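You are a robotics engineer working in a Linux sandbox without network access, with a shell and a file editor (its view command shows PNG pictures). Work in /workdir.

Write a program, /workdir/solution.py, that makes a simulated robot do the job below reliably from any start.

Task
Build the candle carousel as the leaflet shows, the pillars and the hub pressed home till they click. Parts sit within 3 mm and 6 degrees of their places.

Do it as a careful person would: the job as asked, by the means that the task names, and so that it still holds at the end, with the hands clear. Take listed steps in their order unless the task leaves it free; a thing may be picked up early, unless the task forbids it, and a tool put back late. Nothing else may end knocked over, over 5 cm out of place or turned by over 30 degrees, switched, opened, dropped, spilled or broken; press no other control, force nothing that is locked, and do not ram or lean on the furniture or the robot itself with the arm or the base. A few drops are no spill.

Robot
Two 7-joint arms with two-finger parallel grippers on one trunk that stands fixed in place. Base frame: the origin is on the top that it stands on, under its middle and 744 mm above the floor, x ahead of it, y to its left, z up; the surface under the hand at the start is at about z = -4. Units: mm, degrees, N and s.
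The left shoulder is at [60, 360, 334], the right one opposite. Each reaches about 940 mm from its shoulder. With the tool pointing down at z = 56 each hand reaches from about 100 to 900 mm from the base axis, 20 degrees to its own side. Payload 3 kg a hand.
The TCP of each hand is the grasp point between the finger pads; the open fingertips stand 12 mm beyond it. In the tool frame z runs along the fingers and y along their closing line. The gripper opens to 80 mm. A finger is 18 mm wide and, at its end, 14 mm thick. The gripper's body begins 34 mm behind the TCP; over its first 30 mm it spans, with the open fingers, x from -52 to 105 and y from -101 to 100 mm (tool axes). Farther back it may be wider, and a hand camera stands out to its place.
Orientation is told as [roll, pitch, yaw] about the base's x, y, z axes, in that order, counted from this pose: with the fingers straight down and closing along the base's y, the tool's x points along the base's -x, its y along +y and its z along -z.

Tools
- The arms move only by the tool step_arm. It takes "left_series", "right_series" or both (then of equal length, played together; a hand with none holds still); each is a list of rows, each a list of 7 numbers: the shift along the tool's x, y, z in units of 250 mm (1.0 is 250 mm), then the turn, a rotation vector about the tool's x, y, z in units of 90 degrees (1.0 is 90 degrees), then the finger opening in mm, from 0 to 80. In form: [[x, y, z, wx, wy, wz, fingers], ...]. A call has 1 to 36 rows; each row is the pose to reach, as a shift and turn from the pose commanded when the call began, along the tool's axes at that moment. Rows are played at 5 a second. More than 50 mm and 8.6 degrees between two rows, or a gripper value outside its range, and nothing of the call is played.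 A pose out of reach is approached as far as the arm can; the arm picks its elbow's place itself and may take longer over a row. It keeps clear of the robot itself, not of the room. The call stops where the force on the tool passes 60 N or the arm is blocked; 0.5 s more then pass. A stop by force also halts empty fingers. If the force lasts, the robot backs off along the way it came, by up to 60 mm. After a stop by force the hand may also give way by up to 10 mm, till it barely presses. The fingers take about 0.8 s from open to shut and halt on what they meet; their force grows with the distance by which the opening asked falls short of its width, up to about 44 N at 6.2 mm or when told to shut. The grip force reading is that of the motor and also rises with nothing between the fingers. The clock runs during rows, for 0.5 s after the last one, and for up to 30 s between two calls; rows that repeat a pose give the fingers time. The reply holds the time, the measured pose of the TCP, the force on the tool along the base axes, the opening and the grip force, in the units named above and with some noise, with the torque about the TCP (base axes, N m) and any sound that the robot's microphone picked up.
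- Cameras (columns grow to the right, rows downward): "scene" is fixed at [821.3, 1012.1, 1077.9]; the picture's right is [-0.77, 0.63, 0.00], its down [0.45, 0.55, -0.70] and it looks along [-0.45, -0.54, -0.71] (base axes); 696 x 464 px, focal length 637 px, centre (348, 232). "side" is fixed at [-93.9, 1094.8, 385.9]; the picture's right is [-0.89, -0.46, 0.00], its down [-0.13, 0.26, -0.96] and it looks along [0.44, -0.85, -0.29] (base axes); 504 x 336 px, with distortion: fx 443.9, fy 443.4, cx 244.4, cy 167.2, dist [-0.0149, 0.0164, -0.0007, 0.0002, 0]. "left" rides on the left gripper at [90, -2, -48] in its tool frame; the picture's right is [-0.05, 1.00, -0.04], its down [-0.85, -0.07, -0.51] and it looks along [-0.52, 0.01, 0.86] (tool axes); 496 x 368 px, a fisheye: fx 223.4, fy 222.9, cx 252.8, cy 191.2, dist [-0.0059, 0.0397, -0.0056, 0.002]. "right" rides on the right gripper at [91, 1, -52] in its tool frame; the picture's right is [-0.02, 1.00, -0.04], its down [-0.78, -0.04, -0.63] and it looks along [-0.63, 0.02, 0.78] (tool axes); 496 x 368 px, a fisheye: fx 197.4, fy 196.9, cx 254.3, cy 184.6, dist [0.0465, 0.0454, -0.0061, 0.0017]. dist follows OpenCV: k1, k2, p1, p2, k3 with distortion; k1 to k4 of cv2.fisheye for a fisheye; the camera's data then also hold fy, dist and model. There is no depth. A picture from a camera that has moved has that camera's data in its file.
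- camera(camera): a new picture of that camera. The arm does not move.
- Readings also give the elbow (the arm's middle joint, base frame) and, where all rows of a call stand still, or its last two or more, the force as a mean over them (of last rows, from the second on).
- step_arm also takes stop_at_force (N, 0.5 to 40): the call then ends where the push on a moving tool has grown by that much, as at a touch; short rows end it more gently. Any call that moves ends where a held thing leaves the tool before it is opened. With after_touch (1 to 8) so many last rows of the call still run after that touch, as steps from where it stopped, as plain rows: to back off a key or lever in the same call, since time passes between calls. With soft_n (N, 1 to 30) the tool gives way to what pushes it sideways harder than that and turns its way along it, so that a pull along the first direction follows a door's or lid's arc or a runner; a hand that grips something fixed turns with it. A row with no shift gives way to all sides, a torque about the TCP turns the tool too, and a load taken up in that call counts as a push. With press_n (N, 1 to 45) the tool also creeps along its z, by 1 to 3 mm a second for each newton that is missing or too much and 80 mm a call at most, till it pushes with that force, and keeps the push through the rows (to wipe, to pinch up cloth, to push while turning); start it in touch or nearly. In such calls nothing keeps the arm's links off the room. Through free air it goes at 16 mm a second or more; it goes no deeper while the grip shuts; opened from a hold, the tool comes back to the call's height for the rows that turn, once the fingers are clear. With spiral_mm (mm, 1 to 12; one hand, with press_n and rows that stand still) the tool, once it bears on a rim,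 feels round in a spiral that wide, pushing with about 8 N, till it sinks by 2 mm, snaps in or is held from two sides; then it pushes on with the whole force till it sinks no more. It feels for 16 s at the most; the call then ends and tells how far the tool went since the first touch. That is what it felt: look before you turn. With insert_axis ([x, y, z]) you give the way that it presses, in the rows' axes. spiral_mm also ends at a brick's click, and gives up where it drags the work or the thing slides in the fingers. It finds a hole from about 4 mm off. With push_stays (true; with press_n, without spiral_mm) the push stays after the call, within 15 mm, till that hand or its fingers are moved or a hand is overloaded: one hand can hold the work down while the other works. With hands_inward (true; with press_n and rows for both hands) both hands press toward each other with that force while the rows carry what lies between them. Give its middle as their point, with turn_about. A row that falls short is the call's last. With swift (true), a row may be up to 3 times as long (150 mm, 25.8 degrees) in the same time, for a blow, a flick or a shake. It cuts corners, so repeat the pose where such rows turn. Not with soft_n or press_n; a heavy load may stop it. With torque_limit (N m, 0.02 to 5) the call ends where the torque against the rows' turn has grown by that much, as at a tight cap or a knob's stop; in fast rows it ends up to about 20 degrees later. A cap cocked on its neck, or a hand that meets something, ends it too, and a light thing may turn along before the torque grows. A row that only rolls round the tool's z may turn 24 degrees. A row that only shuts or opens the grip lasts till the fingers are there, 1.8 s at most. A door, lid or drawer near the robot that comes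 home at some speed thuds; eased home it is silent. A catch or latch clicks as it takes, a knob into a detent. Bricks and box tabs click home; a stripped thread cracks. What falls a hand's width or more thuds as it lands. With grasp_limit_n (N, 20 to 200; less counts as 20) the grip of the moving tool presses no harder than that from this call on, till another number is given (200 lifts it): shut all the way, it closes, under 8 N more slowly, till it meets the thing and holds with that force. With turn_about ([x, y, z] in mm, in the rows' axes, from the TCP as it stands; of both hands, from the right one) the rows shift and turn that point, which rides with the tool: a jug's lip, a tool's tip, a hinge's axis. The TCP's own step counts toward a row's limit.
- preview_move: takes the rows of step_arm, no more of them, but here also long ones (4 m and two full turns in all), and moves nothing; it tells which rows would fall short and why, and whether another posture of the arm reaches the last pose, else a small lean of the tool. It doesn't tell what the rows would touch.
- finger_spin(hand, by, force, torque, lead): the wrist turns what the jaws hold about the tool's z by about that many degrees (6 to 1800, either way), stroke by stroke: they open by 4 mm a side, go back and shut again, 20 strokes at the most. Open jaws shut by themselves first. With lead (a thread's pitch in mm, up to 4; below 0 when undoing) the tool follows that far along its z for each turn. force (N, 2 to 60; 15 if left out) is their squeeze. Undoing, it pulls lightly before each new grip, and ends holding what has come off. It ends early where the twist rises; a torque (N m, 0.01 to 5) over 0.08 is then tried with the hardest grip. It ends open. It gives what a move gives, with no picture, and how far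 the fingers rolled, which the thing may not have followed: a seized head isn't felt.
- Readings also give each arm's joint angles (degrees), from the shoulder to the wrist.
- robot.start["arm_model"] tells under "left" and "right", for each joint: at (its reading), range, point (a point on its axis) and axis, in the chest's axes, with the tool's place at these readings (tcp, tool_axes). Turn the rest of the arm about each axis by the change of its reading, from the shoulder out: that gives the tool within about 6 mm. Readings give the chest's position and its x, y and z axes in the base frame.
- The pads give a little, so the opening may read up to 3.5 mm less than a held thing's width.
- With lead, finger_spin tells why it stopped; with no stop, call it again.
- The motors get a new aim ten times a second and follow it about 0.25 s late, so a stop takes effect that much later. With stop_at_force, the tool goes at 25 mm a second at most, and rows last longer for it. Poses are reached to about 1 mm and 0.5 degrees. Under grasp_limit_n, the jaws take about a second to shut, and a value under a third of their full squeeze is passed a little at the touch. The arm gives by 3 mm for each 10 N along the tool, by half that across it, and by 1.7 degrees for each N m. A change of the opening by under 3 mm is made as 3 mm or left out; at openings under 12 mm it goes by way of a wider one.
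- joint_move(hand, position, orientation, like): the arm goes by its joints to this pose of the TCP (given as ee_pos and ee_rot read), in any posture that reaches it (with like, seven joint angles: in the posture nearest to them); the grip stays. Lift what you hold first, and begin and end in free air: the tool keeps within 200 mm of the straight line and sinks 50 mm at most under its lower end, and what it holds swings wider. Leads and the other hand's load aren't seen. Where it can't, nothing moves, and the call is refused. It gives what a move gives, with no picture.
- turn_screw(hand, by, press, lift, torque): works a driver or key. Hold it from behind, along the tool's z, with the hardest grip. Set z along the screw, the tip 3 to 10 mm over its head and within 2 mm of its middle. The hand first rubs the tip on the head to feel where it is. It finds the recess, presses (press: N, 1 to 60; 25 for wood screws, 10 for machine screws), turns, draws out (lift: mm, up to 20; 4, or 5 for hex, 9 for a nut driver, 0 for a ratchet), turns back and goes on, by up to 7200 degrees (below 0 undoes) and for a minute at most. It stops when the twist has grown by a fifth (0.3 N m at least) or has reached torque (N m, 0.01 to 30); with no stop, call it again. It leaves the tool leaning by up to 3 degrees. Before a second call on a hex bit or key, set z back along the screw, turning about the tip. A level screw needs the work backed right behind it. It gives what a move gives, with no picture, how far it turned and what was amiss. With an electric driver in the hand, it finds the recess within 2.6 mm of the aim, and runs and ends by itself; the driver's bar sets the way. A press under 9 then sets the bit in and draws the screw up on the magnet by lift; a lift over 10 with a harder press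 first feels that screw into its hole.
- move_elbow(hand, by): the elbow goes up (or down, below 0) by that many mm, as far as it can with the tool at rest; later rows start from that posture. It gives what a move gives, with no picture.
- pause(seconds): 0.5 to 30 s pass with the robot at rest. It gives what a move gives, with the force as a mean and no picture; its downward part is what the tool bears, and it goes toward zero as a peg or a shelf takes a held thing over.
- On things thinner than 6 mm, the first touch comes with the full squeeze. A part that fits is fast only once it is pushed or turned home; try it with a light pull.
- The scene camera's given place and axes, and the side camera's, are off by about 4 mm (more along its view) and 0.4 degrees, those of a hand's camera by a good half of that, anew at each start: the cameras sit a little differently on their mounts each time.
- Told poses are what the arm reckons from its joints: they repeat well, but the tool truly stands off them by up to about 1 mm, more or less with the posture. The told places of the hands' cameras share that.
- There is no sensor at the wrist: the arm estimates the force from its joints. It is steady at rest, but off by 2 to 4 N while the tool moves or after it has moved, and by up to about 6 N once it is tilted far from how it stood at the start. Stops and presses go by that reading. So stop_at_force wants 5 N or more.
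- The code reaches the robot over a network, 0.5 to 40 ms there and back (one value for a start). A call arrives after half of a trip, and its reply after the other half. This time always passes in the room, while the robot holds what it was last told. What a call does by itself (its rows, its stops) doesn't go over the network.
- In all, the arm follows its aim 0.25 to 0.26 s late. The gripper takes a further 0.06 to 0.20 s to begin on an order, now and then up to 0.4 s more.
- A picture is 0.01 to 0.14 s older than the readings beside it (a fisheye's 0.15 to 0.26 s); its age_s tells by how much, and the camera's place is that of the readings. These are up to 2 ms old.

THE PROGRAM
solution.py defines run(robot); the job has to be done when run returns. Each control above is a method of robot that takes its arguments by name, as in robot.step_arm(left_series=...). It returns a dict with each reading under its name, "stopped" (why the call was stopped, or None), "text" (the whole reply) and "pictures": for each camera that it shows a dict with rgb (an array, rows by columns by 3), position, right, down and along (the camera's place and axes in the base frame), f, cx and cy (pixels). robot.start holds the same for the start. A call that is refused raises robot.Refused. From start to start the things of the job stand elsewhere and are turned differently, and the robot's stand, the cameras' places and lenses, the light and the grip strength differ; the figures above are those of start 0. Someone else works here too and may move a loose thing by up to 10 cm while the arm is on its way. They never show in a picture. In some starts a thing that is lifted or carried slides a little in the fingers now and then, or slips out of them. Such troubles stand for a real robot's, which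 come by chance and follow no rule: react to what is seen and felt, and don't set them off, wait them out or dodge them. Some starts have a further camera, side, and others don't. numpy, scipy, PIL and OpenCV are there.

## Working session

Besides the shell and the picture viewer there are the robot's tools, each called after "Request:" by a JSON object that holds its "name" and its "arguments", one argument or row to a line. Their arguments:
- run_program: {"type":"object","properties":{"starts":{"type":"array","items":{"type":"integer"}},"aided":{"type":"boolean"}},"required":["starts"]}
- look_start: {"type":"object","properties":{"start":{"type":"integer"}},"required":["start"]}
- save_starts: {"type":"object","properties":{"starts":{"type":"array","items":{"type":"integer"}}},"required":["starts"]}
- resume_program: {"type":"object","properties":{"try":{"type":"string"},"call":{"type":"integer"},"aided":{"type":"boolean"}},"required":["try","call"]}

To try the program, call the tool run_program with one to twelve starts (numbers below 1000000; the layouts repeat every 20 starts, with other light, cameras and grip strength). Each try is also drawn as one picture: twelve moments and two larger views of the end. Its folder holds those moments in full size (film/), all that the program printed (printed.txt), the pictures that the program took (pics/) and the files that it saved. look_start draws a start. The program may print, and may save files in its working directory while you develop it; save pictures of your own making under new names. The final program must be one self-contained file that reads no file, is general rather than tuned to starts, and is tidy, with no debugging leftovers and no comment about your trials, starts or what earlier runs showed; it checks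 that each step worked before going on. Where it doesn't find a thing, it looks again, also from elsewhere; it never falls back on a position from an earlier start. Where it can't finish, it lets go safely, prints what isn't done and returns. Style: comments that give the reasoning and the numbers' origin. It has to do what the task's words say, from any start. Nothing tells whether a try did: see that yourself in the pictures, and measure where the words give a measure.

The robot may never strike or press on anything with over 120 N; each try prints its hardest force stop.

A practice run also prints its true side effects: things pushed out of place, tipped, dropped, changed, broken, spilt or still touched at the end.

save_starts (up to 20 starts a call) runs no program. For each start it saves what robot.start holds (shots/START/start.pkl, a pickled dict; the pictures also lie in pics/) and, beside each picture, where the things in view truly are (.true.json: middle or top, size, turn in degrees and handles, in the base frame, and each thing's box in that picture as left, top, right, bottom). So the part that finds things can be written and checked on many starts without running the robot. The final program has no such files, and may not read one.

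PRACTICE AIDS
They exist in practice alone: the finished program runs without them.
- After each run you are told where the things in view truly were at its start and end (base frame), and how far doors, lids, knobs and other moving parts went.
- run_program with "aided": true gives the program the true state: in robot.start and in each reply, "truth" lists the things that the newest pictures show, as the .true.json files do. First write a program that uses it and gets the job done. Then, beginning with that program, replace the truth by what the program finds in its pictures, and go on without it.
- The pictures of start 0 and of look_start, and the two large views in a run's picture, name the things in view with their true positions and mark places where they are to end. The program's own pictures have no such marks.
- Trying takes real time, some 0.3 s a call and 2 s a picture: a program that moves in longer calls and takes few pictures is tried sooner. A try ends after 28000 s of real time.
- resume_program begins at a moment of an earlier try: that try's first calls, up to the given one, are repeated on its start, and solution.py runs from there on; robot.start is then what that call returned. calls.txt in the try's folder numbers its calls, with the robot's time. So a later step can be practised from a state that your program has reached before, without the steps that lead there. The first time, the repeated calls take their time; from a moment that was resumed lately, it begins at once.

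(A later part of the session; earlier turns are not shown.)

```bash
cd /workdir; grep -a "Setback\|Not done\|is built\|not where\|!! check" runs/073_*/printed.txt | sed 's/runs.073_start//; s/.printed.txt//; s/  */ /g' | cut -c1-170
```

```text
120816:[190 281s] !! The toadstool is not where it was.
120816:[196 288s] !! Setback with the bell or toadstool or tree: something was moved
120816:[354 505s] !! The pillar is not where it was.
120816:[362 518s] !! Setback with the candle: something was moved
120816:[958 1179s] !! Setback with the vane: it jammed in its hole
120816:[1029 1264s] !! The carousel is built.
231837:[985 1223s] !! The carousel is built.
242668:[939 1120s] !! The carousel is built.
342858:[244 362s] !! Setback with the toadstool or tree: the tree slid in the fingers
342858:[797 977s] !! The tray is not where it was.
342858:[804 988s] !! Setback with the vane: something was moved
342858:[982 1197s] !! The carousel is built.
353689:[940 1107s] !! The carousel is built.
453879:[141 210s] !! Setback with the disc: joint_move was refused: it found no way there; nothing moved
453879:[1019 1207s] !! The carousel is built.
464690:[40 72s] !! The base is not where it was.
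464690:[91 148s] !! Setback with the spindle: a close look calls for another plan
464690:[422 556s] !! Setback with the candle: the candle slid in the fingers
464690:[991 1185s] !! The carousel is built.
575711:[934 1169s] !! The carousel is built.
686732:[106 160s] !! Setback with the spindle: the spindle slid in the fingers
686732:[692 865s] !! The hub is not where it was.
686732:[760 961s] !! Setback with the hub: something was moved
686732:[1107 1352s] !! The carousel is built.
797753:[32 65s] !! The base is not where it was.
797753:[423 548s] !! Setback with the candle: the candle left the fingers
797753:[1051 1246s] !! The carousel is built.
808774:[456 591s] !! Setback with the pillar: the pillar left the fingers
808774:[999 1199s] !! The carousel is built.
919795:[206 296s] !! Setback with the bell or toadstool or tree: a close look calls for another plan
919795:[959 1162s] !! The carousel is built.
```

```bash
cd /workdir && dev/pp.sh 073_start686732 680 775 200; dev/pp.sh 073_start120816 935 975 | grep -v ">> step"; python3 - <<'E'
import pickle
for r,a,b in (('073_start686732',680,775),('073_start120816',935,975)):
    log=pickle.load(open(f'runs/{r}/log.pkl','rb')); print([p['n'] for n,k,o in log if n=='camera' for c,p in o['pictures'].items() if a<p['n']<b])
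E
```

```text
[682 842s] feel miss [-0.2 0. 1.5] dF [ 1. -1.6 3.4]
[686 845s] check crown agr 0.97 n 303 in seat [-0.2 0.5 -0.5] lean 0.0 yaw -120.0 
[686 845s] PICK hub right [ 268. -336. 29.] yaw -39 tilt 32 cost 2.0 q [ -1. -1. -6. 167. 23. 45. 11.] cpu 148
[690 864s] >> joint_move None ['heard: thud']
[692 865s] !! The hub is not where it was.
[698 870s] search hub {} [] 1.6s
[698 870s] search hub {'fallen': True} [('[ 345.8 -305.9 53.1] lean 164.9 yaw 5.6', 0.61)] 1.2s
[704 878s] search hub {} [] 2.5s
[704 878s] search hub {'fallen': True} [('[ 326.3 -306.1 51. ] lean 153.9 yaw 107.6', 0.65)] 2.0s
[732 914s] search hub {} [] 2.7s
[732 914s] search hub {'fallen': True} [('[ 326.2 -306. 50.8] lean 153.7 yaw 74.8', 0.65)] 12.2s
[760 961s] search hub {} [] 3.1s
[760 961s] search hub {'fallen': True} [('[ 342.2 -325.2 1.8] lean 43.1 yaw 4.7', 0.95)] 7.8s
[760 961s] !! Setback with the hub: something was moved
[760 961s] PICK hub right [ 338. -304. 25.] yaw 83 tilt 30 cost 6.1 q [ 20. -1. 2. 167. -67. 37. 5.] cpu 187
[765 980s] sight hub agr 0.79 n 291 d [-0.3 0.7 0.1] rot [-0.1 0.9 0.8] 
[767 982s] feel miss [0.5 0.1 0.4] dF [0. 0.9 0. ]
[769 984s] sight hub agr 0.78 n 674 d [-0.1 0. 0.2] rot [-0.4 -0.3 -0.6] 
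[775 989s] width 53.1 exp 54.2
[775 989s] PLACE hub right [341. -46. 232.] yaw 30 tilt -10 cost 0.2 q [ 49. -21. -0. 154. -6. 38. 23.] cpu 187
 
[938 1159s] sight vane agr 0.96 n 149 d [ 0. -0.1 -0.6] rot [ 0.2 -2.7 -0.3] 
[940 1162s] feel miss [ 0.5 -0.2 0.1] dF [ 0.2 -1. 0.4]
[942 1163s] sight vane agr 0.98 n 332 d [0. 0.5 0.7] rot [-0.1 -0.3 0.1] 
[950 1170s] rack vane True
[956 1177s] feel miss [0.5 0.1 1.2] dF [-2. -2.2 6.8]
[958 1179s] !! Setback with the vane: it jammed in its hole
[964 1186s] search vane {} [('[ 352.5 -464.6 6.5] lean 1.9 yaw -69.8', 0.96)] 0.1s
[964 1186s] PICK vane right [ 359. -482. 38.] yaw 110 tilt -12 cost 1.1 q [ -18. -0. -5. 164. 21. 26. -152.] cpu 190
[968 1192s] sight vane agr 0.98 n 183 d [ 0.1 0.3 -0.6] rot [-0.4 0.3 -0. ] 
[970 1195s] feel miss [ 0.9 -0.1 -0.1] dF [-2.1 2. -0.7]
[972 1196s] sight vane agr 0.98 n 444 d [ 0.1 -0.7 0.8] rot [-0.1 0.4 0.1] 
 
[686, 692, 695, 698, 701, 704, 709, 712, 715, 718, 723, 726, 729, 732, 737, 740, 743, 746, 751, 754, 757, 760, 765, 769]
[938, 942, 950, 961, 964, 968, 972]
```

```bash
cd /workdir && ls && wc -l src/*.py && cat dev/build.py && ls runs | tail -15
```

```text
dev
pics
runs
shots
solution.py
solution_final_062.py
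solution_final_072.py
src
src_bak_056
src_bak_062
src_bak_072
start0
v
    14 src/a_head.py
   110 src/b_geom.py
    68 src/c_kin.py
   165 src/d_solid.py
   120 src/e_parts.py
   383 src/f_vision.py
   330 src/g_world.py
   348 src/h_arm.py
   328 src/i_plan.py
   143 src/j_survey.py
   512 src/k_build.py
  2521 total
"build.py [final] [stop=kind] [resume=run:call]"
import sys,glob,pickle,base64
o=dict(a.split('=') if '=' in a else (a,1) for a in sys.argv[1:])
src='\n\n\n'.join(open(f).read().strip('\n') for f in sorted(glob.glob('/workdir/src/*.py')))+'\n'
if 'final' not in o:
    R=None
    if 'resume' in o:
        r,n=o['resume'].split(':'); R=(int(n),base64.b64encode(pickle.load(open(f'/workdir/runs/{r}/snaps.pkl','rb'))[int(n)]).decode())
    src+=open('/workdir/dev/hooks.py').read()+f"STOP_AT={o.get('stop')!r}\nRESUME={R!r}\n"
    if 'extra' in o: src+=open(o['extra']).read()
compile(src,'s','exec'); open(o.get('out','/workdir/solution.py'),'w').write(src); print(len(src.split('\n')),'lines')
072_start820436
072_start920626
072_start931457
073_start120816
073_start231837
073_start242668
073_start342858
073_start353689
073_start453879
073_start464690
073_start575711
073_start686732
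073_start797753
073_start808774
073_start919795
```

```bash
cd /workdir && cat src/a_head.py src/b_geom.py src/c_kin.py src/d_solid.py src/e_parts.py
```

```text
"""Builds the candle carousel of the leaflet with two arms and their hand cameras."""
import re
from collections import namedtuple
from copy import copy
from functools import cached_property
from itertools import product

import cv2
import numpy as np
from scipy import ndimage
from scipy.spatial import ConvexHull
from scipy.spatial.distance import cdist
from scipy.spatial.transform import Rotation


# ---------------------------------------------------------------------------
# Poses: 4 x 4 matrices, lengths in mm, angles in degrees
# ---------------------------------------------------------------------------
UP = np.array([0.0, 0.0, 1.0])
FINGERS_DOWN = np.diag([-1.0, 1.0, -1.0])  # the tool's axes at roll = pitch = yaw = 0


class Failed(Exception):
    """A step did not work; the text says what was seen or felt."""


class Missing(Failed):
    """A thing was sought all over the table in vain."""


class Refused(Failed):
    """The robot did not take a call."""


class Changed(Failed):
    """Things are no longer as they were planned with."""


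class Slipped(Failed):
    """The part has left the fingers."""


def vec(*values):
    return np.array(values, float)


def norm(v):
    return np.linalg.norm(v, axis=-1)


def unit(v):
    return v / np.maximum(norm(v), 1e-9)[..., None]


def wrap(angle, period=360.0):
    return (angle + period / 2) % period - period / 2


def polar(radius, angle, z=0.0):
    return vec(radius * np.cos(np.radians(angle)), radius * np.sin(np.radians(angle)), z)


def bearing(v):
    return np.degrees(np.arctan2(v[1], v[0]))


def angle_between(a, b):
    return np.degrees(np.arccos(np.clip(unit(a) @ unit(b), -1, 1)))


def turn(rotvec):
    return cv2.Rodrigues(np.radians(np.asarray(rotvec, float)))[0]


def turn_of(matrix):
    return Rotation.from_matrix(matrix).as_rotvec(degrees=True)


def turn_onto(a, b):
    """The smallest rotation that takes direction a to direction b."""
    return turn(unit(np.cross(a, b)) * angle_between(a, b))


def pose(position=(0, 0, 0), axes=None):
    T = np.eye(4)
    T[:3, 3] = position
    if axes is not None:
        T[:3, :3] = axes
    return T


def upright(position, yaw=0.0):
    return pose(position, turn(UP * yaw))


def inverse(T):
    return pose(-T[:3, :3].T @ T[:3, 3], T[:3, :3].T)


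def apply(T, points):
    return np.asarray(points, float) @ T[:3, :3].T + T[:3, 3]


def shifted(T, by):
    return pose(T[:3, 3] + by, T[:3, :3])


def between(A, B, share):
    """The pose that share of the straight way from A to B."""
    rotvec = turn_of(A[:3, :3].T @ B[:3, :3])
    return pose(A[:3, 3] + share * (B[:3, 3] - A[:3, 3]), A[:3, :3] @ turn(share * rotvec))


def lean_of(T):
    return angle_between(T[:3, 2], UP)


def tool_axes(yaw, tilt=0.0):
    """Fingers down, tilted about their closing line (above 0 the camera rises), then yawed.

    At yaw 0 the camera is on the robot's side of the fingers.
    """
    return turn(UP * yaw) @ turn((0, tilt, 0)) @ FINGERS_DOWN


class Chain:
    """An arm's kinematics, from robot.start["arm_model"]; it serves to choose postures."""

    def __init__(self, model, chest):
        self.zero = np.array(model["at"], float)
        self.low, self.high = np.array(model["range"], float).T
        self.points = apply(chest, model["point"])
        self.axes = unit(np.array(model["axis"], float) @ chest[:3, :3].T)
        tool = Rotation.from_matrix(np.array(model["tool_axes"], float).T).as_matrix()
        self.tool = chest @ pose(model["tcp"], tool)
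        self.shoulder = self.points[0]

    def forward(self, joints):
        """The tool's pose, and a point on each joint's axis with that axis."""
        R, t = np.eye(3), np.zeros(3)
        points, axes = np.empty((7, 3)), np.empty((7, 3))
        for i, change in enumerate(joints - self.zero):
            points[i], axes[i] = R @ self.points[i] + t, R @ self.axes[i]
            R = R @ turn(self.axes[i] * change)
            t = points[i] - R @ self.points[i]
        return pose(t, R) @ self.tool, points, axes

    def is_easy(self, joints):
        """Whether every joint has some degrees left; nearer to a limit the robot swings its elbow out."""
        return joints is not None and np.minimum(joints - self.low, self.high - joints).min() > 2.5

    def solve(self, goal, seed, tidying=0):
        """Joints near seed that reach goal, or None.

        For the first tidying steps the spare freedom raises the elbow (third joint to 0) and avoids limits.
        """
        joints = np.array(seed, float)
        for step in range(tidying + 30):
            T, points, axes = self.forward(joints)
            # 300 mm of shift count like one radian of turn.
            miss = np.r_[(goal[:3, 3] - T[:3, 3]) / 300, cv2.Rodrigues(goal[:3, :3] @ T[:3, :3].T)[0].ravel()]
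            if step > tidying and norm(miss) < 0.002:
                return joints
            J = np.vstack([np.cross(axes, T[:3, 3] - points).T / 300, axes.T])
            back = J.T @ np.linalg.inv(J @ J.T + 0.002 * np.eye(6))
            change = np.degrees(back @ miss)
            if step < tidying:
                wish = np.clip(joints, self.low + 20, self.high - 20) - joints
                wish[2] = -0.4 * joints[2]
                change += wish - back @ (J @ wish)
            change *= min(1.0, 25 / max(np.abs(change).max(), 1e-9))
            joints = np.clip(joints + change, self.low + 1, self.high - 1)
        return None

    def postures(self, goal):
        """The distinct elbow-up postures that reach goal, the least twisted forearm first."""
        found = []
        heading = bearing(goal[:3, 3] - 200 * goal[:3, 2] - self.shoulder) * self.axes[0, 2]
        for twist in (0, 100, -100):
            seed = vec(heading, 0, 0, 130, twist, 60, -45)
            # The last joint only rolls the tool, so its seed follows from the roll that is missing.
            T, _, axes = self.forward(seed)
            x_axis = turn_onto(goal[:3, 2], T[:3, 2]) @ goal[:3, 0]
            seed[6] += np.degrees(np.arctan2(np.cross(T[:3, 0], x_axis) @ axes[6], T[:3, 0] @ x_axis))
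            joints = self.solve(goal, seed, tidying=14)
            # With a straight wrist and a twisted forearm the arm can hardly lift the tool.
            if not self.is_easy(joints) or abs(joints[2]) > 20 or (joints[5] < 8 and abs(joints[4]) > 30):
                continue
            if all(norm(joints - other) > 40 for other in found):
                found.append(joints)
        return sorted(found, key=lambda joints: abs(joints[4]))


# ---------------------------------------------------------------------------
# Shapes: the same solids give outlines to the cameras and clearances to the planner
# ---------------------------------------------------------------------------
# A colour is the point (ln(red / green), ln(blue / green)) of a balanced picture; it hardly moves with
# shading or exposure. A paint is a sector of that plane, which holds some 90% of its pixels:
# (direction, half angle, least and greatest distance from grey).
PAINTS = {
    "red": (-5, 28, 0.4, 3),
    "wood": (-59, 18, 0.2, 0.6),
    "brass": (-68, 16, 0.4, 3),
    "yellow": (-76, 13, 0.5, 3),
    "orange": (-46, 25, 0.35, 1.2),
    "green": (-138, 14, 0.35, 3),
    "tray": (-170, 18, 0.15, 0.6),
    "brown": (-34, 23, 0.15, 0.55),
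    "print": (-40, 35, 0.15, 3),
    "steel": (0, 180, 1e-3, 0.35),
    "white": (0, 180, 1e-3, 0.13),
    "dark": (0, 180, 1e-3, 3),
}
PAINT = {name: index for index, name in enumerate(PAINTS)}
PAINT_TABLE = np.array(list(PAINTS.values()))


def turned(paint, profile, at=(0, 0)):
    """Cone frustums about an upright axis, from (radius, height) pairs that rise."""
    return [("cone", (at[0], at[1], r0, z0, r1, z1, PAINT[paint]))
            for (r0, z0), (r1, z1) in zip(profile, profile[1:]) if z1 > z0]


def rod(paint, radius, z0, z1, at=(0, 0)):
    return turned(paint, [(radius, z0), (radius, z1)], at)


def hull(paint, corners):
    return [("hull", (np.array(corners, float), PAINT[paint]))]


def box(paint, xs, ys, zs, frame=np.eye(4)):
    return hull(paint, apply(frame, [(x, y, z) for x in xs for y in ys for z in zs]))


def spread(a, b, spacing):
    """Points between a and b, the ends left out, and the line's direction at each."""
    count = max(1, int(round(norm(b - a) / spacing)))
    return a + np.outer((np.arange(count) + 0.5) / count, b - a), np.tile(unit(b - a), (count, 1))


class Shape:
    """A union of painted frustums and convex hulls."""

    def __init__(self, solids, scale=1.0):
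        self.scale = scale
        self.cones = np.array([data for kind, data in solids if kind == "cone"], float).reshape(-1, 7)
        self.cones[:, :6] *= scale
        self.hulls, self.edges = [], []
        self.core = [spot for cone in self.cones for spot in self._core(*cone)]  # (point, paint) well inside
        for corners, paint in (data for kind, data in solids if kind == "hull"):
            mesh = ConvexHull(corners * scale)
            self.core += [(0.4 * mesh.points.mean(0) + 0.6 * corner, paint) for corner in mesh.points[::3]]
            self.hulls.append((np.unique(mesh.equations.round(5), axis=0), paint))
            for face, others in enumerate(mesh.neighbors):
                for k, other in enumerate(others):
                    if face < other and mesh.equations[face, :3] @ mesh.equations[other, :3] < 0.999:
                        self.edges.append(mesh.points[np.delete(mesh.simplices[face], k)])
        self.rims = np.unique(np.vstack([self.cones[:, :4], self.cones[:, [0, 1, 4, 5]]]), axis=0)
        self.skin = self._skin()
        self.middle = (self.skin.min(0) + self.skin.max(0)) / 2
        self.radius = norm(self.skin - self.middle).max() + 3

    @staticmethod
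    def _core(x, y, r0, z0, r1, z1, paint):
        if r1 > 20 or z1 - z0 < 0.5:
            return [(vec(x, y, 0) + polar(r1 - 5, angle, z1), int(paint)) for angle in range(0, 360, 60)]
        return [(point, int(paint)) for point in spread(vec(x, y, z0), vec(x, y, z1), 15)[0]]

    @staticmethod
    def _ring(x, y, radius, z, spacing):
        count = 2 * max(3, int(np.pi * radius / spacing))
        angle = np.arange(count) * 2 * np.pi / count
        c, s = np.cos(angle), np.sin(angle)
        return np.c_[x + radius * c, y + radius * s, z + 0 * c], np.c_[-s, c, 0 * c]

    def _skin(self):
        """Points about 6 mm apart on the edges and the round walls."""
        points = [np.vstack([a, b, spread(a, b, 6)[0]]) for a, b in self.edges]
        for x, y, r0, z0, r1, z1, _ in self.cones:
            for share in np.linspace(0, 1, 2 + int((z1 - z0) / 6)):
                points.append(self._ring(x, y, r0 + share * (r1 - r0), z0 + share * (z1 - z0), 6)[0])
        points = np.vstack(points)
        return points[np.unique(np.round(points / 2.5), axis=0, return_index=True)[1]]

    @cached_property
    def rests(self):
        """The directions, at least 20 degrees apart, that point down when the shape has come to rest on a floor."""
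        points, found = self.skin - self.skin.mean(0), []
        planes = ConvexHull(points).equations
        around = np.array([turn(polar(tip, angle)) @ UP for tip in (4, 15) for angle in range(0, 360, 30)])
        for plane in planes[np.argsort(-planes[:, 3])]:
            down, height = plane[:3], -plane[3]
            # It rests where no small turn would lower its middle.
            lowest = (points @ turn_onto(UP, down + 1e-6) @ around.T).max(0).min()
            if lowest > height - 0.2 and all(down @ other < 0.94 for other in found):
                found.append(down)
        return found

    def creases(self, eye, spacing):
        """Points and tangents of all lines that may be an outline as seen from eye."""
        lines = [spread(a, b, spacing) for a, b in self.edges]
        lines += [self._ring(*rim, spacing) for rim in self.rims]
        for x, y, r0, z0, r1, z1, _ in self.cones:
            away = eye - vec(x, y, 0)
            cosine = (r0 + (r1 - r0) * (eye[2] - z0) / (z1 - z0)) / max(norm(away[:2]), 1e-6)
            if abs(cosine) < 1 and z1 - z0 > 1:
                for side in (-1, 1):
                    angle = bearing(away) + side * np.degrees(np.arccos(cosine))
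                    a, b = vec(x, y, 0) + polar(r0, angle, z0), vec(x, y, 0) + polar(r1, angle, z1)
                    shortening = norm(np.cross(unit(b - a), unit(a - eye)))
                    lines.append(spread(a, b, spacing / max(shortening, 0.1)))
        return np.vstack([line[0] for line in lines]), np.vstack([line[1] for line in lines])

    def cast(self, eye, rays):
        """How far each ray from eye goes till it meets the shape (inf if never), and the paint there."""
        depths, paints = [], []
        with np.errstate(all="ignore"):
            if len(self.cones):
                x, y, r0, z0, r1, z1, paint = self.cones.T[:, :, None]
                slope = (r1 - r0) / (z1 - z0)
                ox, oy, radius = eye[0] - x, eye[1] - y, r0 + slope * (eye[2] - z0)
                dx, dy, dz = rays.T
                a = dx * dx + dy * dy - (slope * dz) ** 2
                b = ox * dx + oy * dy - radius * slope * dz
                c = ox * ox + oy * oy - radius * radius
                ends = (z0 - eye[2]) / dz, (z1 - eye[2]) / dz
                enter, leave = np.maximum(np.minimum(*ends), 0), np.maximum(*ends)
                depth = np.where(((a * enter + 2 * b) * enter + c <= 0) & (leave > 0), enter, np.inf)
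                for sign in (-1, 1):
                    wall = (-b + sign * np.sqrt(b * b - a * c)) / a
                    depth = np.where((wall > enter) & (wall < leave) & (wall < depth), wall, depth)
                depths += list(depth)
                paints += list(paint[:, 0])
            for planes, paint in self.hulls:
                facing = planes[:, :3] @ rays.T
                reach = -(planes[:, :3] @ eye + planes[:, 3])[:, None] / facing
                enter = np.where(facing < 0, reach, 0).max(0)
                leave = np.where(facing >= 0, reach, np.inf).min(0)
                depths.append(np.where(enter < leave, enter, np.inf))
                paints.append(paint)
        depths = np.array(depths)
        return depths.min(0), np.array(paints, int)[depths.argmin(0)]

    def distance(self, points):
        """A lower bound of the points' distances from the shape; below 0 inside."""
        best = np.full(len(points), np.inf)
        for planes, _ in self.hulls:
            best = np.minimum(best, (planes[:, :3] @ points.T + planes[:, 3:]).max(0))
        for x, y, r0, z0, r1, z1, _ in self.cones:
            radial = np.hypot(points[:, 0] - x, points[:, 1] - y) - max(r0, r1)
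            best = np.minimum(best, np.maximum(radial, np.maximum(z0 - points[:, 2], points[:, 2] - z1)))
        return best

    def clearance(self, other, T):
        """How far another shape, at T in this one's frame, stays from it."""
        return min(self.distance(apply(T, other.skin)).min(), other.distance(apply(inverse(T), self.skin)).min())


# The parts, measured in close pictures and brought to a base of 200 mm. Each has its origin in the
# middle of its foot. One factor, found from the base at each start, scales them all.
PILLAR_RING, CANDLE_RING, PEG_RING, VANE_RING = 74.0, 80.0, 35.0, 20.0
SPOTS = {"toadstool": ("red", 30), "bell": ("yellow", 150), "tree": ("green", 270)}
SHEET = pose((0, 0, 8), turn((0, 32.5, 0)))  # the leaflet leans back


def base_solids():
    solids = turned("wood", [(100, 14.8), (100, 17), (94.4, 22.5)]) + rod("brass", 8.8, 22.5, 46)
    for k in range(3):
        cup = polar(CANDLE_RING, 30 + 120 * k)
        solids += rod("red", 11.3, 22.5, 40, polar(PILLAR_RING, 90 + 120 * k))
        solids += rod("brass", 15.3, 22.5, 23.5, cup) + rod("brass", 10.4, 22.5, 38, cup)
    return solids


def disc_solids():
    solids = rod("white", 52, 0, 6.8) + rod("red", 8.6, 6.8, 34.5)
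    for paint, angle in SPOTS.values():
        at = polar(PEG_RING, angle)
        solids += rod(paint, 12.1, 6.8, 7, at) + rod("brass", 2.5, 6.8, 16.5, at)
    return solids


def crown_solids():
    solids = rod("red", 13.9, 0, 21)
    for angle in (90, 210, 330):
        solids += rod("red", 11.2, 0, 9, polar(PILLAR_RING, angle))
        solids += box("red", (0, PILLAR_RING), (-7.3, 7.3), (0.2, 8.7), upright((0, 0, 0), angle))
    return solids


def hub_solids():
    solids = rod("brass", 8.6, 0, 16) + turned("wood", [(24.7, 16), (29.1, 20.7), (29.1, 39.2)])
    for angle in range(0, 360, 60):
        solids += box("dark", (-4.6, 4.6), (-4.6, 4.6), (39.2, 39.3), upright(polar(VANE_RING, angle), angle))
    return solids


def vane_solids():
    """The blade points along x and is pitched about it."""
    blade = [(x, side * y, z) for x, y in ((32, 9.2), (86.2, 19.7), (90.7, 18), (93.8, 13.5))
             for side in (-1, 1) for z in (-1, 1)]
    return (box("wood", (-4, 4), (-4, 4), (0, 17.5)) + box("wood", (-5, 34.8), (-6, 6), (17.5, 31))
            + hull("orange", apply(pose((0, 0, 24.6), turn((30.4, 0, 0))), blade)))


def leaflet_solids():
    """An A3 sheet on its stand, with its boldest drawings as ellipses."""
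    solids = box("white", (0, 5), (-207, 207), (0, 297), SHEET)
    angles = np.radians(np.arange(0, 360, 45))
    for y, z, wide, high in ((152, 211, 47, 28), (-119, 44, 35, 35), (29, 23, 23, 14), (-146, 136, 13, 12)):
        solids += hull("print", apply(SHEET, [(x, y + wide * np.cos(a), z + high * np.sin(a))
                                              for a in angles for x in (-0.1, 0)]))
    return solids


def tray_solids():
    """The right tray. Its origin is under the middle of the vanes' rack, which runs along x."""
    solids = box("tray", (-156, 156), (-116, 165), (0, 5)) + box("brown", (-136.5, 136.5), (-11, 11), (5, 31.5))
    for xs, ys in (((-156, -152), (-116, 165)), ((152, 156), (-116, 165)),
                   ((-156, 156), (-116, -112)), ((-156, 156), (161, 165))):
        solids += box("tray", xs, ys, (0, 14.7))
    return solids


COLLAR = rod("brass", 7, 26.8, 30)
FOOT = rod("wood", 11, 0, 14)
SOLIDS = {
    "leaflet": leaflet_solids(),
    "tray": tray_solids(),
    "block": box("brown", (-10, 10), (-10, 10), (0, 24)) + COLLAR,  # the spindle stands in it
    "base": base_solids(),
    "spindle": turned("steel", [(1.3, 0), (3, 2.5), (3, 202), (2.2, 202), (2.2, 213), (0.8, 215)]) + COLLAR,
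    "disc": disc_solids(),
    "bell": FOOT + turned("yellow", [(14.1, 13.5), (10.2, 25), (9.4, 34), (8.4, 38.5), (5, 45), (2.8, 45), (2.8, 50)]),
    "toadstool": FOOT + turned("white", [(7.4, 14), (6, 31)]) + turned("red", [(7, 31), (14, 33), (13.3, 39.7)])
    + turned("white", [(13.3, 39.7), (12, 42.2)]) + turned("red", [(12, 42.2), (6.7, 48)]),
    "tree": FOOT + turned("green", [(13.9, 13.7), (7, 29), (11.4, 29), (5.7, 44.5), (7.9, 44.5), (1.3, 62)]),
    "candle": turned("red", [(5.9, 0), (6.9, 1.5), (7, 66), (3.7, 72.2)]),
    "pillar": turned("wood", [(4.8, 0), (4.8, 16), (8.9, 16), (9, 26.6), (7.1, 32.5), (8.9, 37.6), (7.7, 45.7),
                              (8.6, 94.4), (7.5, 151), (8.9, 154.6), (8.9, 166.4)]) + rod("brass", 2.8, 166.4, 178),
    "crown": crown_solids(),
    "hub": hub_solids(),
    "vane": vane_solids(),
}


def finger_shape(opening):
    """The fingers and the gripper's body as its camera sees them."""
    solids = hull("white", [(sx * x, sy * 103, z) for sx in (-1, 1) for sy in (-1, 1)
                            for x, z in ((16, -34), (21, -45), (22, -100))])
    for side in (-1, 1):
        def section(x, ys, z):
            return [(sx * x, side * (opening / 2 + y), z) for sx in (-1, 1) for y in ys]
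        for paint, ys in (("dark", (0, 9.45)), ("white", (9.45, 14.5))):
            solids += hull(paint, section(8.65, ys, -5.85) + section(8.65, ys, 9) + section(6.65, ys, 11))
        solids += hull("white", section(8.65, (9.45, 14.5), -5.85) + section(10.5, (18, 26), -25))
        solids += hull("white", section(10.5, (8, 26), -24) + section(10.5, (8, 26), -36))
    return Shape(solids)


def hand_shape(opening, lens):
    """All that rides on the tool, for clearances; lens is the camera's place in the tool's frame."""
    solids = hull("white", [(sx * x, sy * y, z) for sx in (-1, 1) for sy in (-1, 1)
                            for x, y, z in ((16, 102, -34), (21, 104, -45), (23, 104, -92), (20, 95, -102))])
    for side in (-1, 1):
        def section(x, ys, z):
            return [(sx * x, side * (opening / 2 + y), z) for sx in (-1, 1) for y in ys]
        solids += hull("white", section(9, (0, 14.5), -6) + section(9, (0, 14.5), 10) + section(7, (0, 14.5), 12))
        solids += hull("white", section(9, (6, 14.5), -6) + section(10.5, (6, 26), -25) + section(10.5, (6, 26), -34))
    solids += box("dark", (-52, -20), (-20, 20), (-90, -45))  # a box on the gripper's back
    solids += hull("dark", [lens + (x, y, z) for x, z in ((-16, -5), (4, 8), (25, -16), (5, -32)) for y in (-14, 14)])
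    solids += hull("dark", [end + (0, y, z) for end in (vec(25, 0, -94), lens + (-6, 0, -19))
                            for y in (-6, 6) for z in (-6, 6)])  # the camera's stalk
    solids += rod("white", 33, -112, -90) + rod("white", 46, -190, -112)  # flange and wrist
    solids += box("dark", (40, 88), (-18, 18), (-150, -116), upright((0, 0, 0), -135))  # the wrist's handle
    return Shape(solids)
```

```bash
cd /workdir && cat src/f_vision.py
```

```text
# ---------------------------------------------------------------------------
# Seeing: a shape's outline is laid over the pictures and moved onto the edges there
# ---------------------------------------------------------------------------
def tints(rgb):
    """ln(red / green), ln(blue / green) and ln(brightness); the 8 counts calm the grain in the dark."""
    logs = np.log(np.maximum(rgb, 0) + 8)
    return np.stack([logs[..., 0] - logs[..., 1], logs[..., 2] - logs[..., 1],
                     (logs[..., 0] + logs[..., 1]) / 2], -1)


def likeness(tint, paint):
    """From 0 to 1: how well a tint agrees with a paint."""
    hue, half_angle, least, greatest = np.moveaxis(PAINT_TABLE[paint], -1, 0)
    strength = np.hypot(tint[..., 0], tint[..., 1]) + 1e-3
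    off_hue = np.abs(wrap(np.degrees(np.arctan2(tint[..., 1], tint[..., 0])) - hue)) - half_angle
    misfit = ((np.maximum(off_hue, 0) / 10) ** 2 + (np.maximum(1 - strength / least, 0) / 0.35) ** 2
              + (np.maximum(strength - greatest, 0) / 0.12) ** 2)
    return 1 / (1 + misfit ** 2)


def edge_likeness(inner, outer, paint):
    """From 0 to 1: how much it looks as if this paint ended between two tints."""
    step = inner - outer
    contrast = np.sqrt(step[..., 0] ** 2 + step[..., 1] ** 2 + 0.3 * step[..., 2] ** 2)
    contrast = np.where(paint == PAINT["dark"], -0.5 * step[..., 2], contrast)
    contrast = np.where(paint == PAINT["steel"], 2 * contrast, contrast)
    contrast = np.where((paint == PAINT["white"]) & (step[..., 2] < -0.2), 0, contrast)
    return likeness(inner, paint) * np.clip((contrast - 0.04) / 0.25, 0, 1)


def white_balance(rgb):
    """Gains that turn the commonest near-grey, which is the table's, into grey."""
    tint = tints(rgb[::3, ::3].reshape(-1, 3).astype(float))
    tint = tint[(tint[:, 2] > np.log(50)) & (tint[:, 2] < np.log(240)), :2]
    grey = np.zeros(2)
    for window in (0.3, 0.2, 0.15, 0.1, 0.07, 0.07):
        grey = np.median(tint[norm(tint - grey) < window], axis=0)
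    return np.exp(-vec(grey[0], 0, grey[1]))


def restored(raw, gains):
    """The balanced picture, with a guess at what over-exposure has cut off at 255.

    The warm paints lose their red first and then their green, which turns their hue and bleaches them. Wood lies
    amid them: it has 1.3 times as much green as blue, and its red / green is that ratio to the power of 0.6.
    """
    red, green, blue = np.moveaxis(raw * gains, -1, 0)
    cut = np.moveaxis(np.clip((raw - 245.0) / 8, 0, 1), -1, 0)
    blue += cut[2] * np.maximum(green - blue, 0)  # white stays white
    green += cut[1] * np.maximum(np.minimum(1.3 * blue - green, 2 * (green - blue)), 0)
    red += cut[0] * np.maximum(green * np.minimum(green / (blue + 1), 1.5) ** 0.6 - red, 0)  # and yellow yellow
    return np.dstack([red, green, blue]).astype(np.float32)


def camera_pose(picture):
    axes = np.array([picture["right"], picture["down"], picture["along"]], float).T
    return pose(picture["position"], Rotation.from_matrix(axes).as_matrix())


class Camera:
    """A hand's camera: where it is told to sit on the tool, and where it is found to sit."""

    def __init__(self, picture, tool):
        self.told = inverse(tool) @ camera_pose(picture)
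        self.mount = self.told.copy()
        self.gains = np.ones(3)
        self.focal = vec(picture["f"], picture["fy"])
        self.centre = vec(picture["cx"], picture["cy"]) - 0.5  # told from the corner of the first pixel
        self.dist = np.array(picture["dist"], float)

    def pixels(self, points):
        """OpenCV's fisheye model, for points in the camera's frame."""
        off_axis = np.hypot(points[..., 0], points[..., 1]) + 1e-9
        angle = np.arctan2(off_axis, points[..., 2])
        bent = angle * np.polyval([*self.dist[::-1], 1], angle * angle)
        return self.centre + self.focal * points[..., :2] * (bent / off_axis)[..., None]


class View:
    """One picture of a hand's camera, with the hand as it stood."""

    def __init__(self, camera, picture, opening):
        self.camera = camera
        self.tool = camera_pose(picture) @ inverse(camera.told)
        self.raw = picture["rgb"]
        self.hand = finger_shape(opening)
        self.load = []  # (shape, pose) of the other hand and of what was held
        self.balance()

    def balance(self):
        self.rgb = restored(self.raw, self.camera.gains)
        self.tint = tints(cv2.GaussianBlur(self.rgb, (0, 0), 0.6)).astype(np.float32)
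        self._patches = {}

    @property
    def frame(self):
        return self.tool @ self.camera.mount

    @property
    def eye(self):
        return self.frame[:3, 3]

    def pixels(self, points):
        return self.camera.pixels(apply(inverse(self.frame), points))

    def shows(self, pixels):
        """Whether pixels lie in the picture and in the lens's circle, which is about as wide."""
        height, width = self.rgb.shape[:2]
        return ((pixels > 4).all(-1) & (pixels < (width - 5, height - 5)).all(-1)
                & (norm(pixels - self.camera.centre) < 0.475 * width))

    @staticmethod
    def sample(image, pixels):
        grid = pixels.reshape(len(pixels), -1, 2).astype(np.float32)
        values = cv2.remap(image, grid, None, cv2.INTER_LINEAR, borderMode=cv2.BORDER_REPLICATE)
        return values.reshape(*pixels.shape[:-1], *image.shape[2:])

    def patches(self, paint):
        """A picture that is high where this paint stands out from what is around it."""
        if paint not in self._patches:
            like = likeness(self.tint, paint).astype(np.float32)
            if paint in (PAINT["steel"], PAINT["dark"]):
                # Neither has a colour of its own: they are thin things darker than their ground.
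                ground = cv2.morphologyEx(self.tint[..., 2], cv2.MORPH_CLOSE, np.ones((11, 11)))
                like *= np.clip((ground - self.tint[..., 2]) / 0.25, 0, 1)
            self._patches[paint] = cv2.GaussianBlur(like, (0, 0), 1.2) - 0.6 * cv2.blur(like, (41, 41))
        return self._patches[paint]

    def cast(self, shape, T, points):
        """Depth and paint at which the rays toward these points meet a shape."""
        eye = apply(inverse(T), self.eye)
        rays = unit(points.reshape(-1, 3) - self.eye) @ T[:3, :3]
        depth, paint = np.full(len(rays), np.inf), np.full(len(rays), -1)
        near = norm(np.cross(rays, shape.middle - eye)) < shape.radius
        if near.any():
            depth[near], paint[near] = shape.cast(eye, rays[near])
        paint[np.isinf(depth)] = -1
        return depth.reshape(points.shape[:-1]), paint.reshape(points.shape[:-1])

    def sees_past(self, others, points):
        """Whether the rays toward these points miss the hand and the others, which are (shape, pose) pairs."""
        return np.all([np.isinf(self.cast(*other, points)[0]) for other in [(self.hand, self.tool), *others]], axis=0)


class Outline:
    """The points of a shape at which a view should show one of its paints ending."""

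    def __init__(self, view, shape, T, others=(), spacing=2.5, offset=np.eye(4)):
        """The shape stands at T @ offset, the points are kept in T's frame; others may hide some."""
        self.view = view
        T = T @ offset
        eye = apply(inverse(T), view.eye)
        focal = view.camera.focal[0]
        local, tangent = shape.creases(eye, spacing * max(norm(eye - shape.middle), 60) / focal)
        points, tangent = apply(T, local), tangent @ T[:3, :3].T
        distance = norm(points - view.eye)
        # One pixel across the line; rays at these many pixels tell the paints on its two sides.
        across = unit(np.cross(tangent, points - view.eye)) * (distance / focal)[:, None]
        probes = points + vec(-1.5, -0.1, 0.1, 1.5)[:, None, None] * across
        depth, paint = view.cast(shape, T, probes)
        on_line = np.abs(depth[1:3] - distance) < 4
        # Of two paints, the nearer or the more telling one counts as the inside.
        flip = on_line[1] & (~on_line[0] | np.isin(paint[1], (PAINT["wood"], PAINT["white"])))
        keep = on_line.any(0) & (depth[1:3].min(0) > distance - 4) & (paint[1] != paint[2])
        keep &= (paint[0] == paint[1]) & (paint[2] == paint[3])
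        self.whole = max(keep.sum(), 1)
        keep &= view.shows(view.pixels(points))
        probes = points[keep] + vec(-3, 3)[:, None, None] * across[keep]
        free = np.ones(keep.sum(), bool)
        for other, place in [(view.hand, view.tool), *others]:
            free &= view.cast(other, place, probes)[0].min(0, initial=np.inf) > distance[keep] - 3
        keep[keep] = free
        self.points = apply(offset, local[keep])
        self.outward = (np.where(flip[:, None], -across, across) @ T[:3, :3] @ offset[:3, :3].T)[keep]
        self.paint = np.where(flip, paint[2], paint[1])[keep]

    def scores(self, poses, reach=1.5, count=90):
        """For each pose, the summed likeness of the outline's points, and how many were used."""
        chosen = np.unique(np.linspace(0, len(self.points) - 1, min(count, len(self.points))).astype(int))
        if not len(chosen):
            return np.zeros(len(poses)), 0
        sides = self.points[chosen] + vec(-reach, reach)[:, None, None] * self.outward[chosen]
        seen = inverse(self.view.frame) @ poses
        points = np.einsum("pij,snj->psni", seen[:, :3, :3], sides) + seen[:, None, None, :3, 3]
        tint = View.sample(self.view.tint, self.view.camera.pixels(points))
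        return edge_likeness(tint[:, 0], tint[:, 1], self.paint[chosen]).sum(1), len(chosen)

    def find_edges(self, T, reach):
        """Looks up to reach pixels across the outline at pose T for the edge that belongs to it."""
        pixels = self.view.pixels(apply(T, self.points))
        self.normal = unit(self.view.pixels(apply(T, self.points + self.outward)) - pixels)
        along = self.normal[:, ::-1] * (1, -1)
        steps = np.arange(-reach - 2, reach + 2.1, 0.5)
        grid = pixels[:, None] + steps[:, None] * self.normal[:, None]
        rgb = sum(View.sample(self.view.rgb, grid + k * along[:, None]) for k in (-1, 0, 1)) / 3
        tint = tints(rgb)
        change = ndimage.gaussian_filter1d(rgb, 1.3, axis=1, order=1)
        # Shadows and shading change all channels alike, so a change of hue counts more.
        slope = norm(change - 0.5 * change.mean(-1, keepdims=True))
        before, here, after = slope[:, 3:-5], slope[:, 4:-4], slope[:, 5:-3]
        like = edge_likeness(tint[:, 1:-7], tint[:, 8:], self.paint[:, None])
        merit = like * np.sqrt(here) * (here >= before) * (here > after)
        merit *= 1 - 0.4 * (steps[4:-4] / reach) ** 2
        best = np.arange(len(merit)), merit.argmax(1)
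        bend = np.minimum(before[best] - 2 * here[best] + after[best], -1e-6)
        offset = steps[4:-4][best[1]] + 0.25 * np.clip((before[best] - after[best]) / bend, -1, 1)
        self.edges = pixels + offset[:, None] * self.normal
        self.trust = like[best] * (merit[best] > 0)

    def misses(self, T):
        return ((self.view.pixels(apply(T, self.points)) - self.edges) * self.normal).sum(1)


def least_misses(misses, trust, start, reach):
    """Robust Gauss-Newton. The unknowns are scaled so that 1 is what each is expected to be off by."""
    x = np.array(start, float)
    for width in (reach, reach / 2, reach / 3, reach / 4):
        now = misses(x)
        J = np.array([(misses(x + 0.01 * step) - now) / 0.01 for step in np.eye(len(x))]).T
        weight = trust / (1 + (now / max(width, 0.6)) ** 2) ** 2
        x -= np.linalg.solve(J.T @ (weight[:, None] * J) + np.eye(len(x)), J.T @ (weight * now) + x)
    return x


def nudged(T, change, about):
    """T shifted by change[:3] and turned by change[3:], both in the frame about."""
    return about @ pose(change[:3], turn(change[3:])) @ inverse(about) @ T


def hunt(shape, views, guess, doubt, about, others=()):
    """A random search for the pose whose outline lies best on edges; it brings a Sighting within reach."""
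    draws = np.random.default_rng(0).normal(size=(5, 400, 6)) * doubt
    for share, changes in zip((1, 0.8, 0.6, 0.4, 0.2), draws):
        poses = np.array([guess, *(nudged(guess, share * change, about) for change in changes)])
        score = sum(Outline(view, shape, guess, others).scores(poses, 1 + 2 * share, 60)[0] for view in views)
        guess = poses[np.argmax(score)]
    return guess


def best_lean(shape, views, pivot, height, others=()):
    """The pose, leaning by up to 3 degrees with its axis at this height on pivot, that lies best on edges."""
    leans = [lean for lean in grid(range(-9, 10), range(-9, 10), [0]) / 3 if norm(lean) <= 3]
    poses = np.array([pose(pivot, turn(lean)) @ pose(-UP * height) for lean in leans])
    straight = pose(pivot - UP * height)
    score = sum(Outline(view, shape, straight, [*others, *view.load]).scores(poses, 2)[0] for view in views)
    return poses[np.argmax(score)]


class Sighting:
    """A pose fitted to some views. agreement: the share of the visible outline that lies on edges."""

    def __init__(self, members, views, guess, doubt, others=(), about=None, reach=4.0):
        """members: (shape, offset) pairs that move as one.

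        doubt: by how many mm and degrees guess may be off, along the axes of the frame about.
        reach: how many mm from the first outline its edges are sought.
        """
        about = pose(guess[:3, 3]) if about is None else about
        # The seventh unknown: blur makes all of an outline seem up to a third of a pixel wider or thinner.
        doubt = np.maximum(vec(*doubt, 0.3), 1e-4)
        x = np.zeros(7)

        def place(x):
            return nudged(guess, (x * doubt)[:6], about)

        def misses(x):
            T = place(x)
            return np.concatenate([line.misses(T) for line in lines]) + x[6] * doubt[6]

        hiding = {view: [*others, *(pair for pair in view.load if pair[0] is not members[0][0])] for view in views}
        self.pose, self.agreement, self.count, self.lines = guess, 0.0, 0, []
        for share in (1, 0.6, 0.3) if reach < 5 else (1, 0.7, 0.4, 0.15):
            T = place(x)
            lines = [Outline(view, shape, T, hiding[view], offset=offset)
                     for view in views for shape, offset in members]
            lines = [line for line in lines if len(line.points)]
            if not lines:
                return
            for line in lines:
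                distance = norm(apply(T, line.points.mean(0)) - line.view.eye)
                pixels = np.clip(round(share * reach * line.view.camera.focal[0] / distance), 2, 14)
                line.find_edges(T, pixels)
            trust = np.concatenate([line.trust for line in lines])
            x = least_misses(misses, trust, x, pixels)
        self.pose, self.lines, self.count = place(x), lines, len(trust)
        self.agreement = (np.minimum(trust / 0.3, 1) * (np.abs(misses(x)) < 1.3)).sum() / (len(trust) + 3)


def calibrate(camera, views, shape, guess, size_doubt, others=()):
    """Corrects the camera's mount from views of the base, which stands level, and of the fingers.

    The fingers fix the camera's place on the tool, the base its axes; the views' distances
    from each other give the base's size. Returns the base's pose and that size factor.
    """
    # The mount is said to be off by a good 2 mm, more along the view, and by 0.2 degrees.
    doubt = vec(3, 3, 5, 0.3, 0.3, 0.3, 20, 20, 20, 10, size_doubt)

    def settle(x):
        change = x * doubt
        camera.mount = camera.told @ pose(change[:3], turn(change[3:6]))
        T = pose(guess[:3, 3] + change[6:9], turn(UP * change[9]) @ guess[:3, :3])
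        return T, 1 + change[10]

    def misses(x):
        T, size = settle(x)
        grown = T @ np.diag([size, size, size, 1])
        return np.concatenate([line.misses(grown) for line in lines]
                              + [line.misses(line.view.tool) for line in pads])

    lead = inverse(camera.told) @ camera.mount
    x = np.r_[lead[:3, 3], turn_of(lead[:3, :3]), np.zeros(5)] / doubt
    for reach in (6, 4, 2.5, 2):
        T, size = settle(x)
        lines = [line for line in (Outline(view, shape, T, others) for view in views) if len(line.points)]
        pads = [pad_outline(view) for view in views]
        for line in lines:
            line.find_edges(T @ np.diag([size, size, size, 1]), reach)
        for line in pads:
            line.find_edges(line.view.tool, min(reach, 3))
        x = least_misses(misses, np.concatenate([line.trust for line in lines + pads]), x, reach)
    return settle(x)


def pad_outline(view):
    """The outline of the black pads, without their grooved inner faces."""
    line = Outline(view, view.hand, view.tool, spacing=1.5)
    dark = line.paint == PAINT["dark"]
    keep = dark & (np.abs(line.points[:, 1]) > np.abs(line.points[dark, 1]).min() + 1.5)
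    line.points, line.outward, line.paint = line.points[keep], line.outward[keep], line.paint[keep]
    return line


def grid(*ranges):
    return np.stack(np.meshgrid(*ranges, indexing="ij"), -1).reshape(-1, len(ranges)).astype(float)


def moved_copies(T, shifts):
    poses = np.tile(T, (len(shifts), 1, 1))
    poses[:, :3, 3] += shifts
    return poses


def find_pads(camera, views):
    """A first correction of the camera's place on the tool: the shift that puts the pads right."""
    for span, reach in ((9.0, 3.0), (1.8, 1.5)):
        shifts = grid(*[np.linspace(-span, span, 13)] * 3)
        score = sum(pad_outline(view).scores(view.tool @ moved_copies(np.eye(4), shifts), reach)[0]
                    for view in views)
        camera.mount = shifted(camera.mount, -shifts[score > 0.98 * score.max()].mean(0))


def likely_places(shape, views, stances, centre, span):
    """Poses within span (x, y) of centre at which the views show the shape's paints, the likeliest first.

    Each of the stances, poses over the origin, is tried at every point of a 3 mm grid.
    """
    step = 3.0 if shape.radius < 200 else 9.0
    standing = all(lean_of(stance) < 10 for stance in stances)  # else the holes in its top may not show
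    core = [(point, paint) for point, paint in shape.core if standing or paint != PAINT["dark"]]
    cores = np.array([apply(stance, [point for point, _ in core]) for stance in stances])
    xs, ys = (np.arange(-half, half, step) for half in span + np.abs(cores[..., :2]).max((0, 1)))
    cells = (grid(xs, ys, [0]) + vec(*centre[:2], 0)).reshape(len(xs), -1, 3)
    levels, paints = 5 * np.round(cores[..., 2] / 5), np.array([paint for _, paint in core])
    layers = {}  # how much of a paint the views show over each cell, at one level
    for level in np.unique(levels):
        wanted = np.unique(paints[(levels == level).any(0)])
        amounts, weights = 0, 0.05
        for view in views:
            pixels = view.pixels(cells + level * UP)
            weight = view.shows(pixels) * (300 / norm(cells - view.eye)) ** 4  # near views count most
            amounts += weight * np.array([View.sample(view.patches(paint), pixels) for paint in wanted])
            weights += weight
        layers.update({(level, paint): np.float32(amount / weights) for paint, amount in zip(wanted, amounts)})
    best, which = np.zeros(cells.shape[:2]), np.zeros(cells.shape[:2], int)
    for index, points in enumerate(cores):
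        score = sum(np.roll(layers[level, paint], (round(-x / step), round(-y / step)), (0, 1))
                    for (x, y, _), level, paint in zip(points, levels[index], paints))
        which[score > best] = index
        best = np.maximum(best, score)
    peaks = (best == ndimage.maximum_filter(best, 7)) & (best > 0.1 * len(core))
    peaks &= (np.abs(cells[..., :2] - centre[:2]) < span).all(-1)
    return [shifted(stances[which[peaks][k]], cells[peaks][k]) for k in np.argsort(-best[peaks])[:200]]
```

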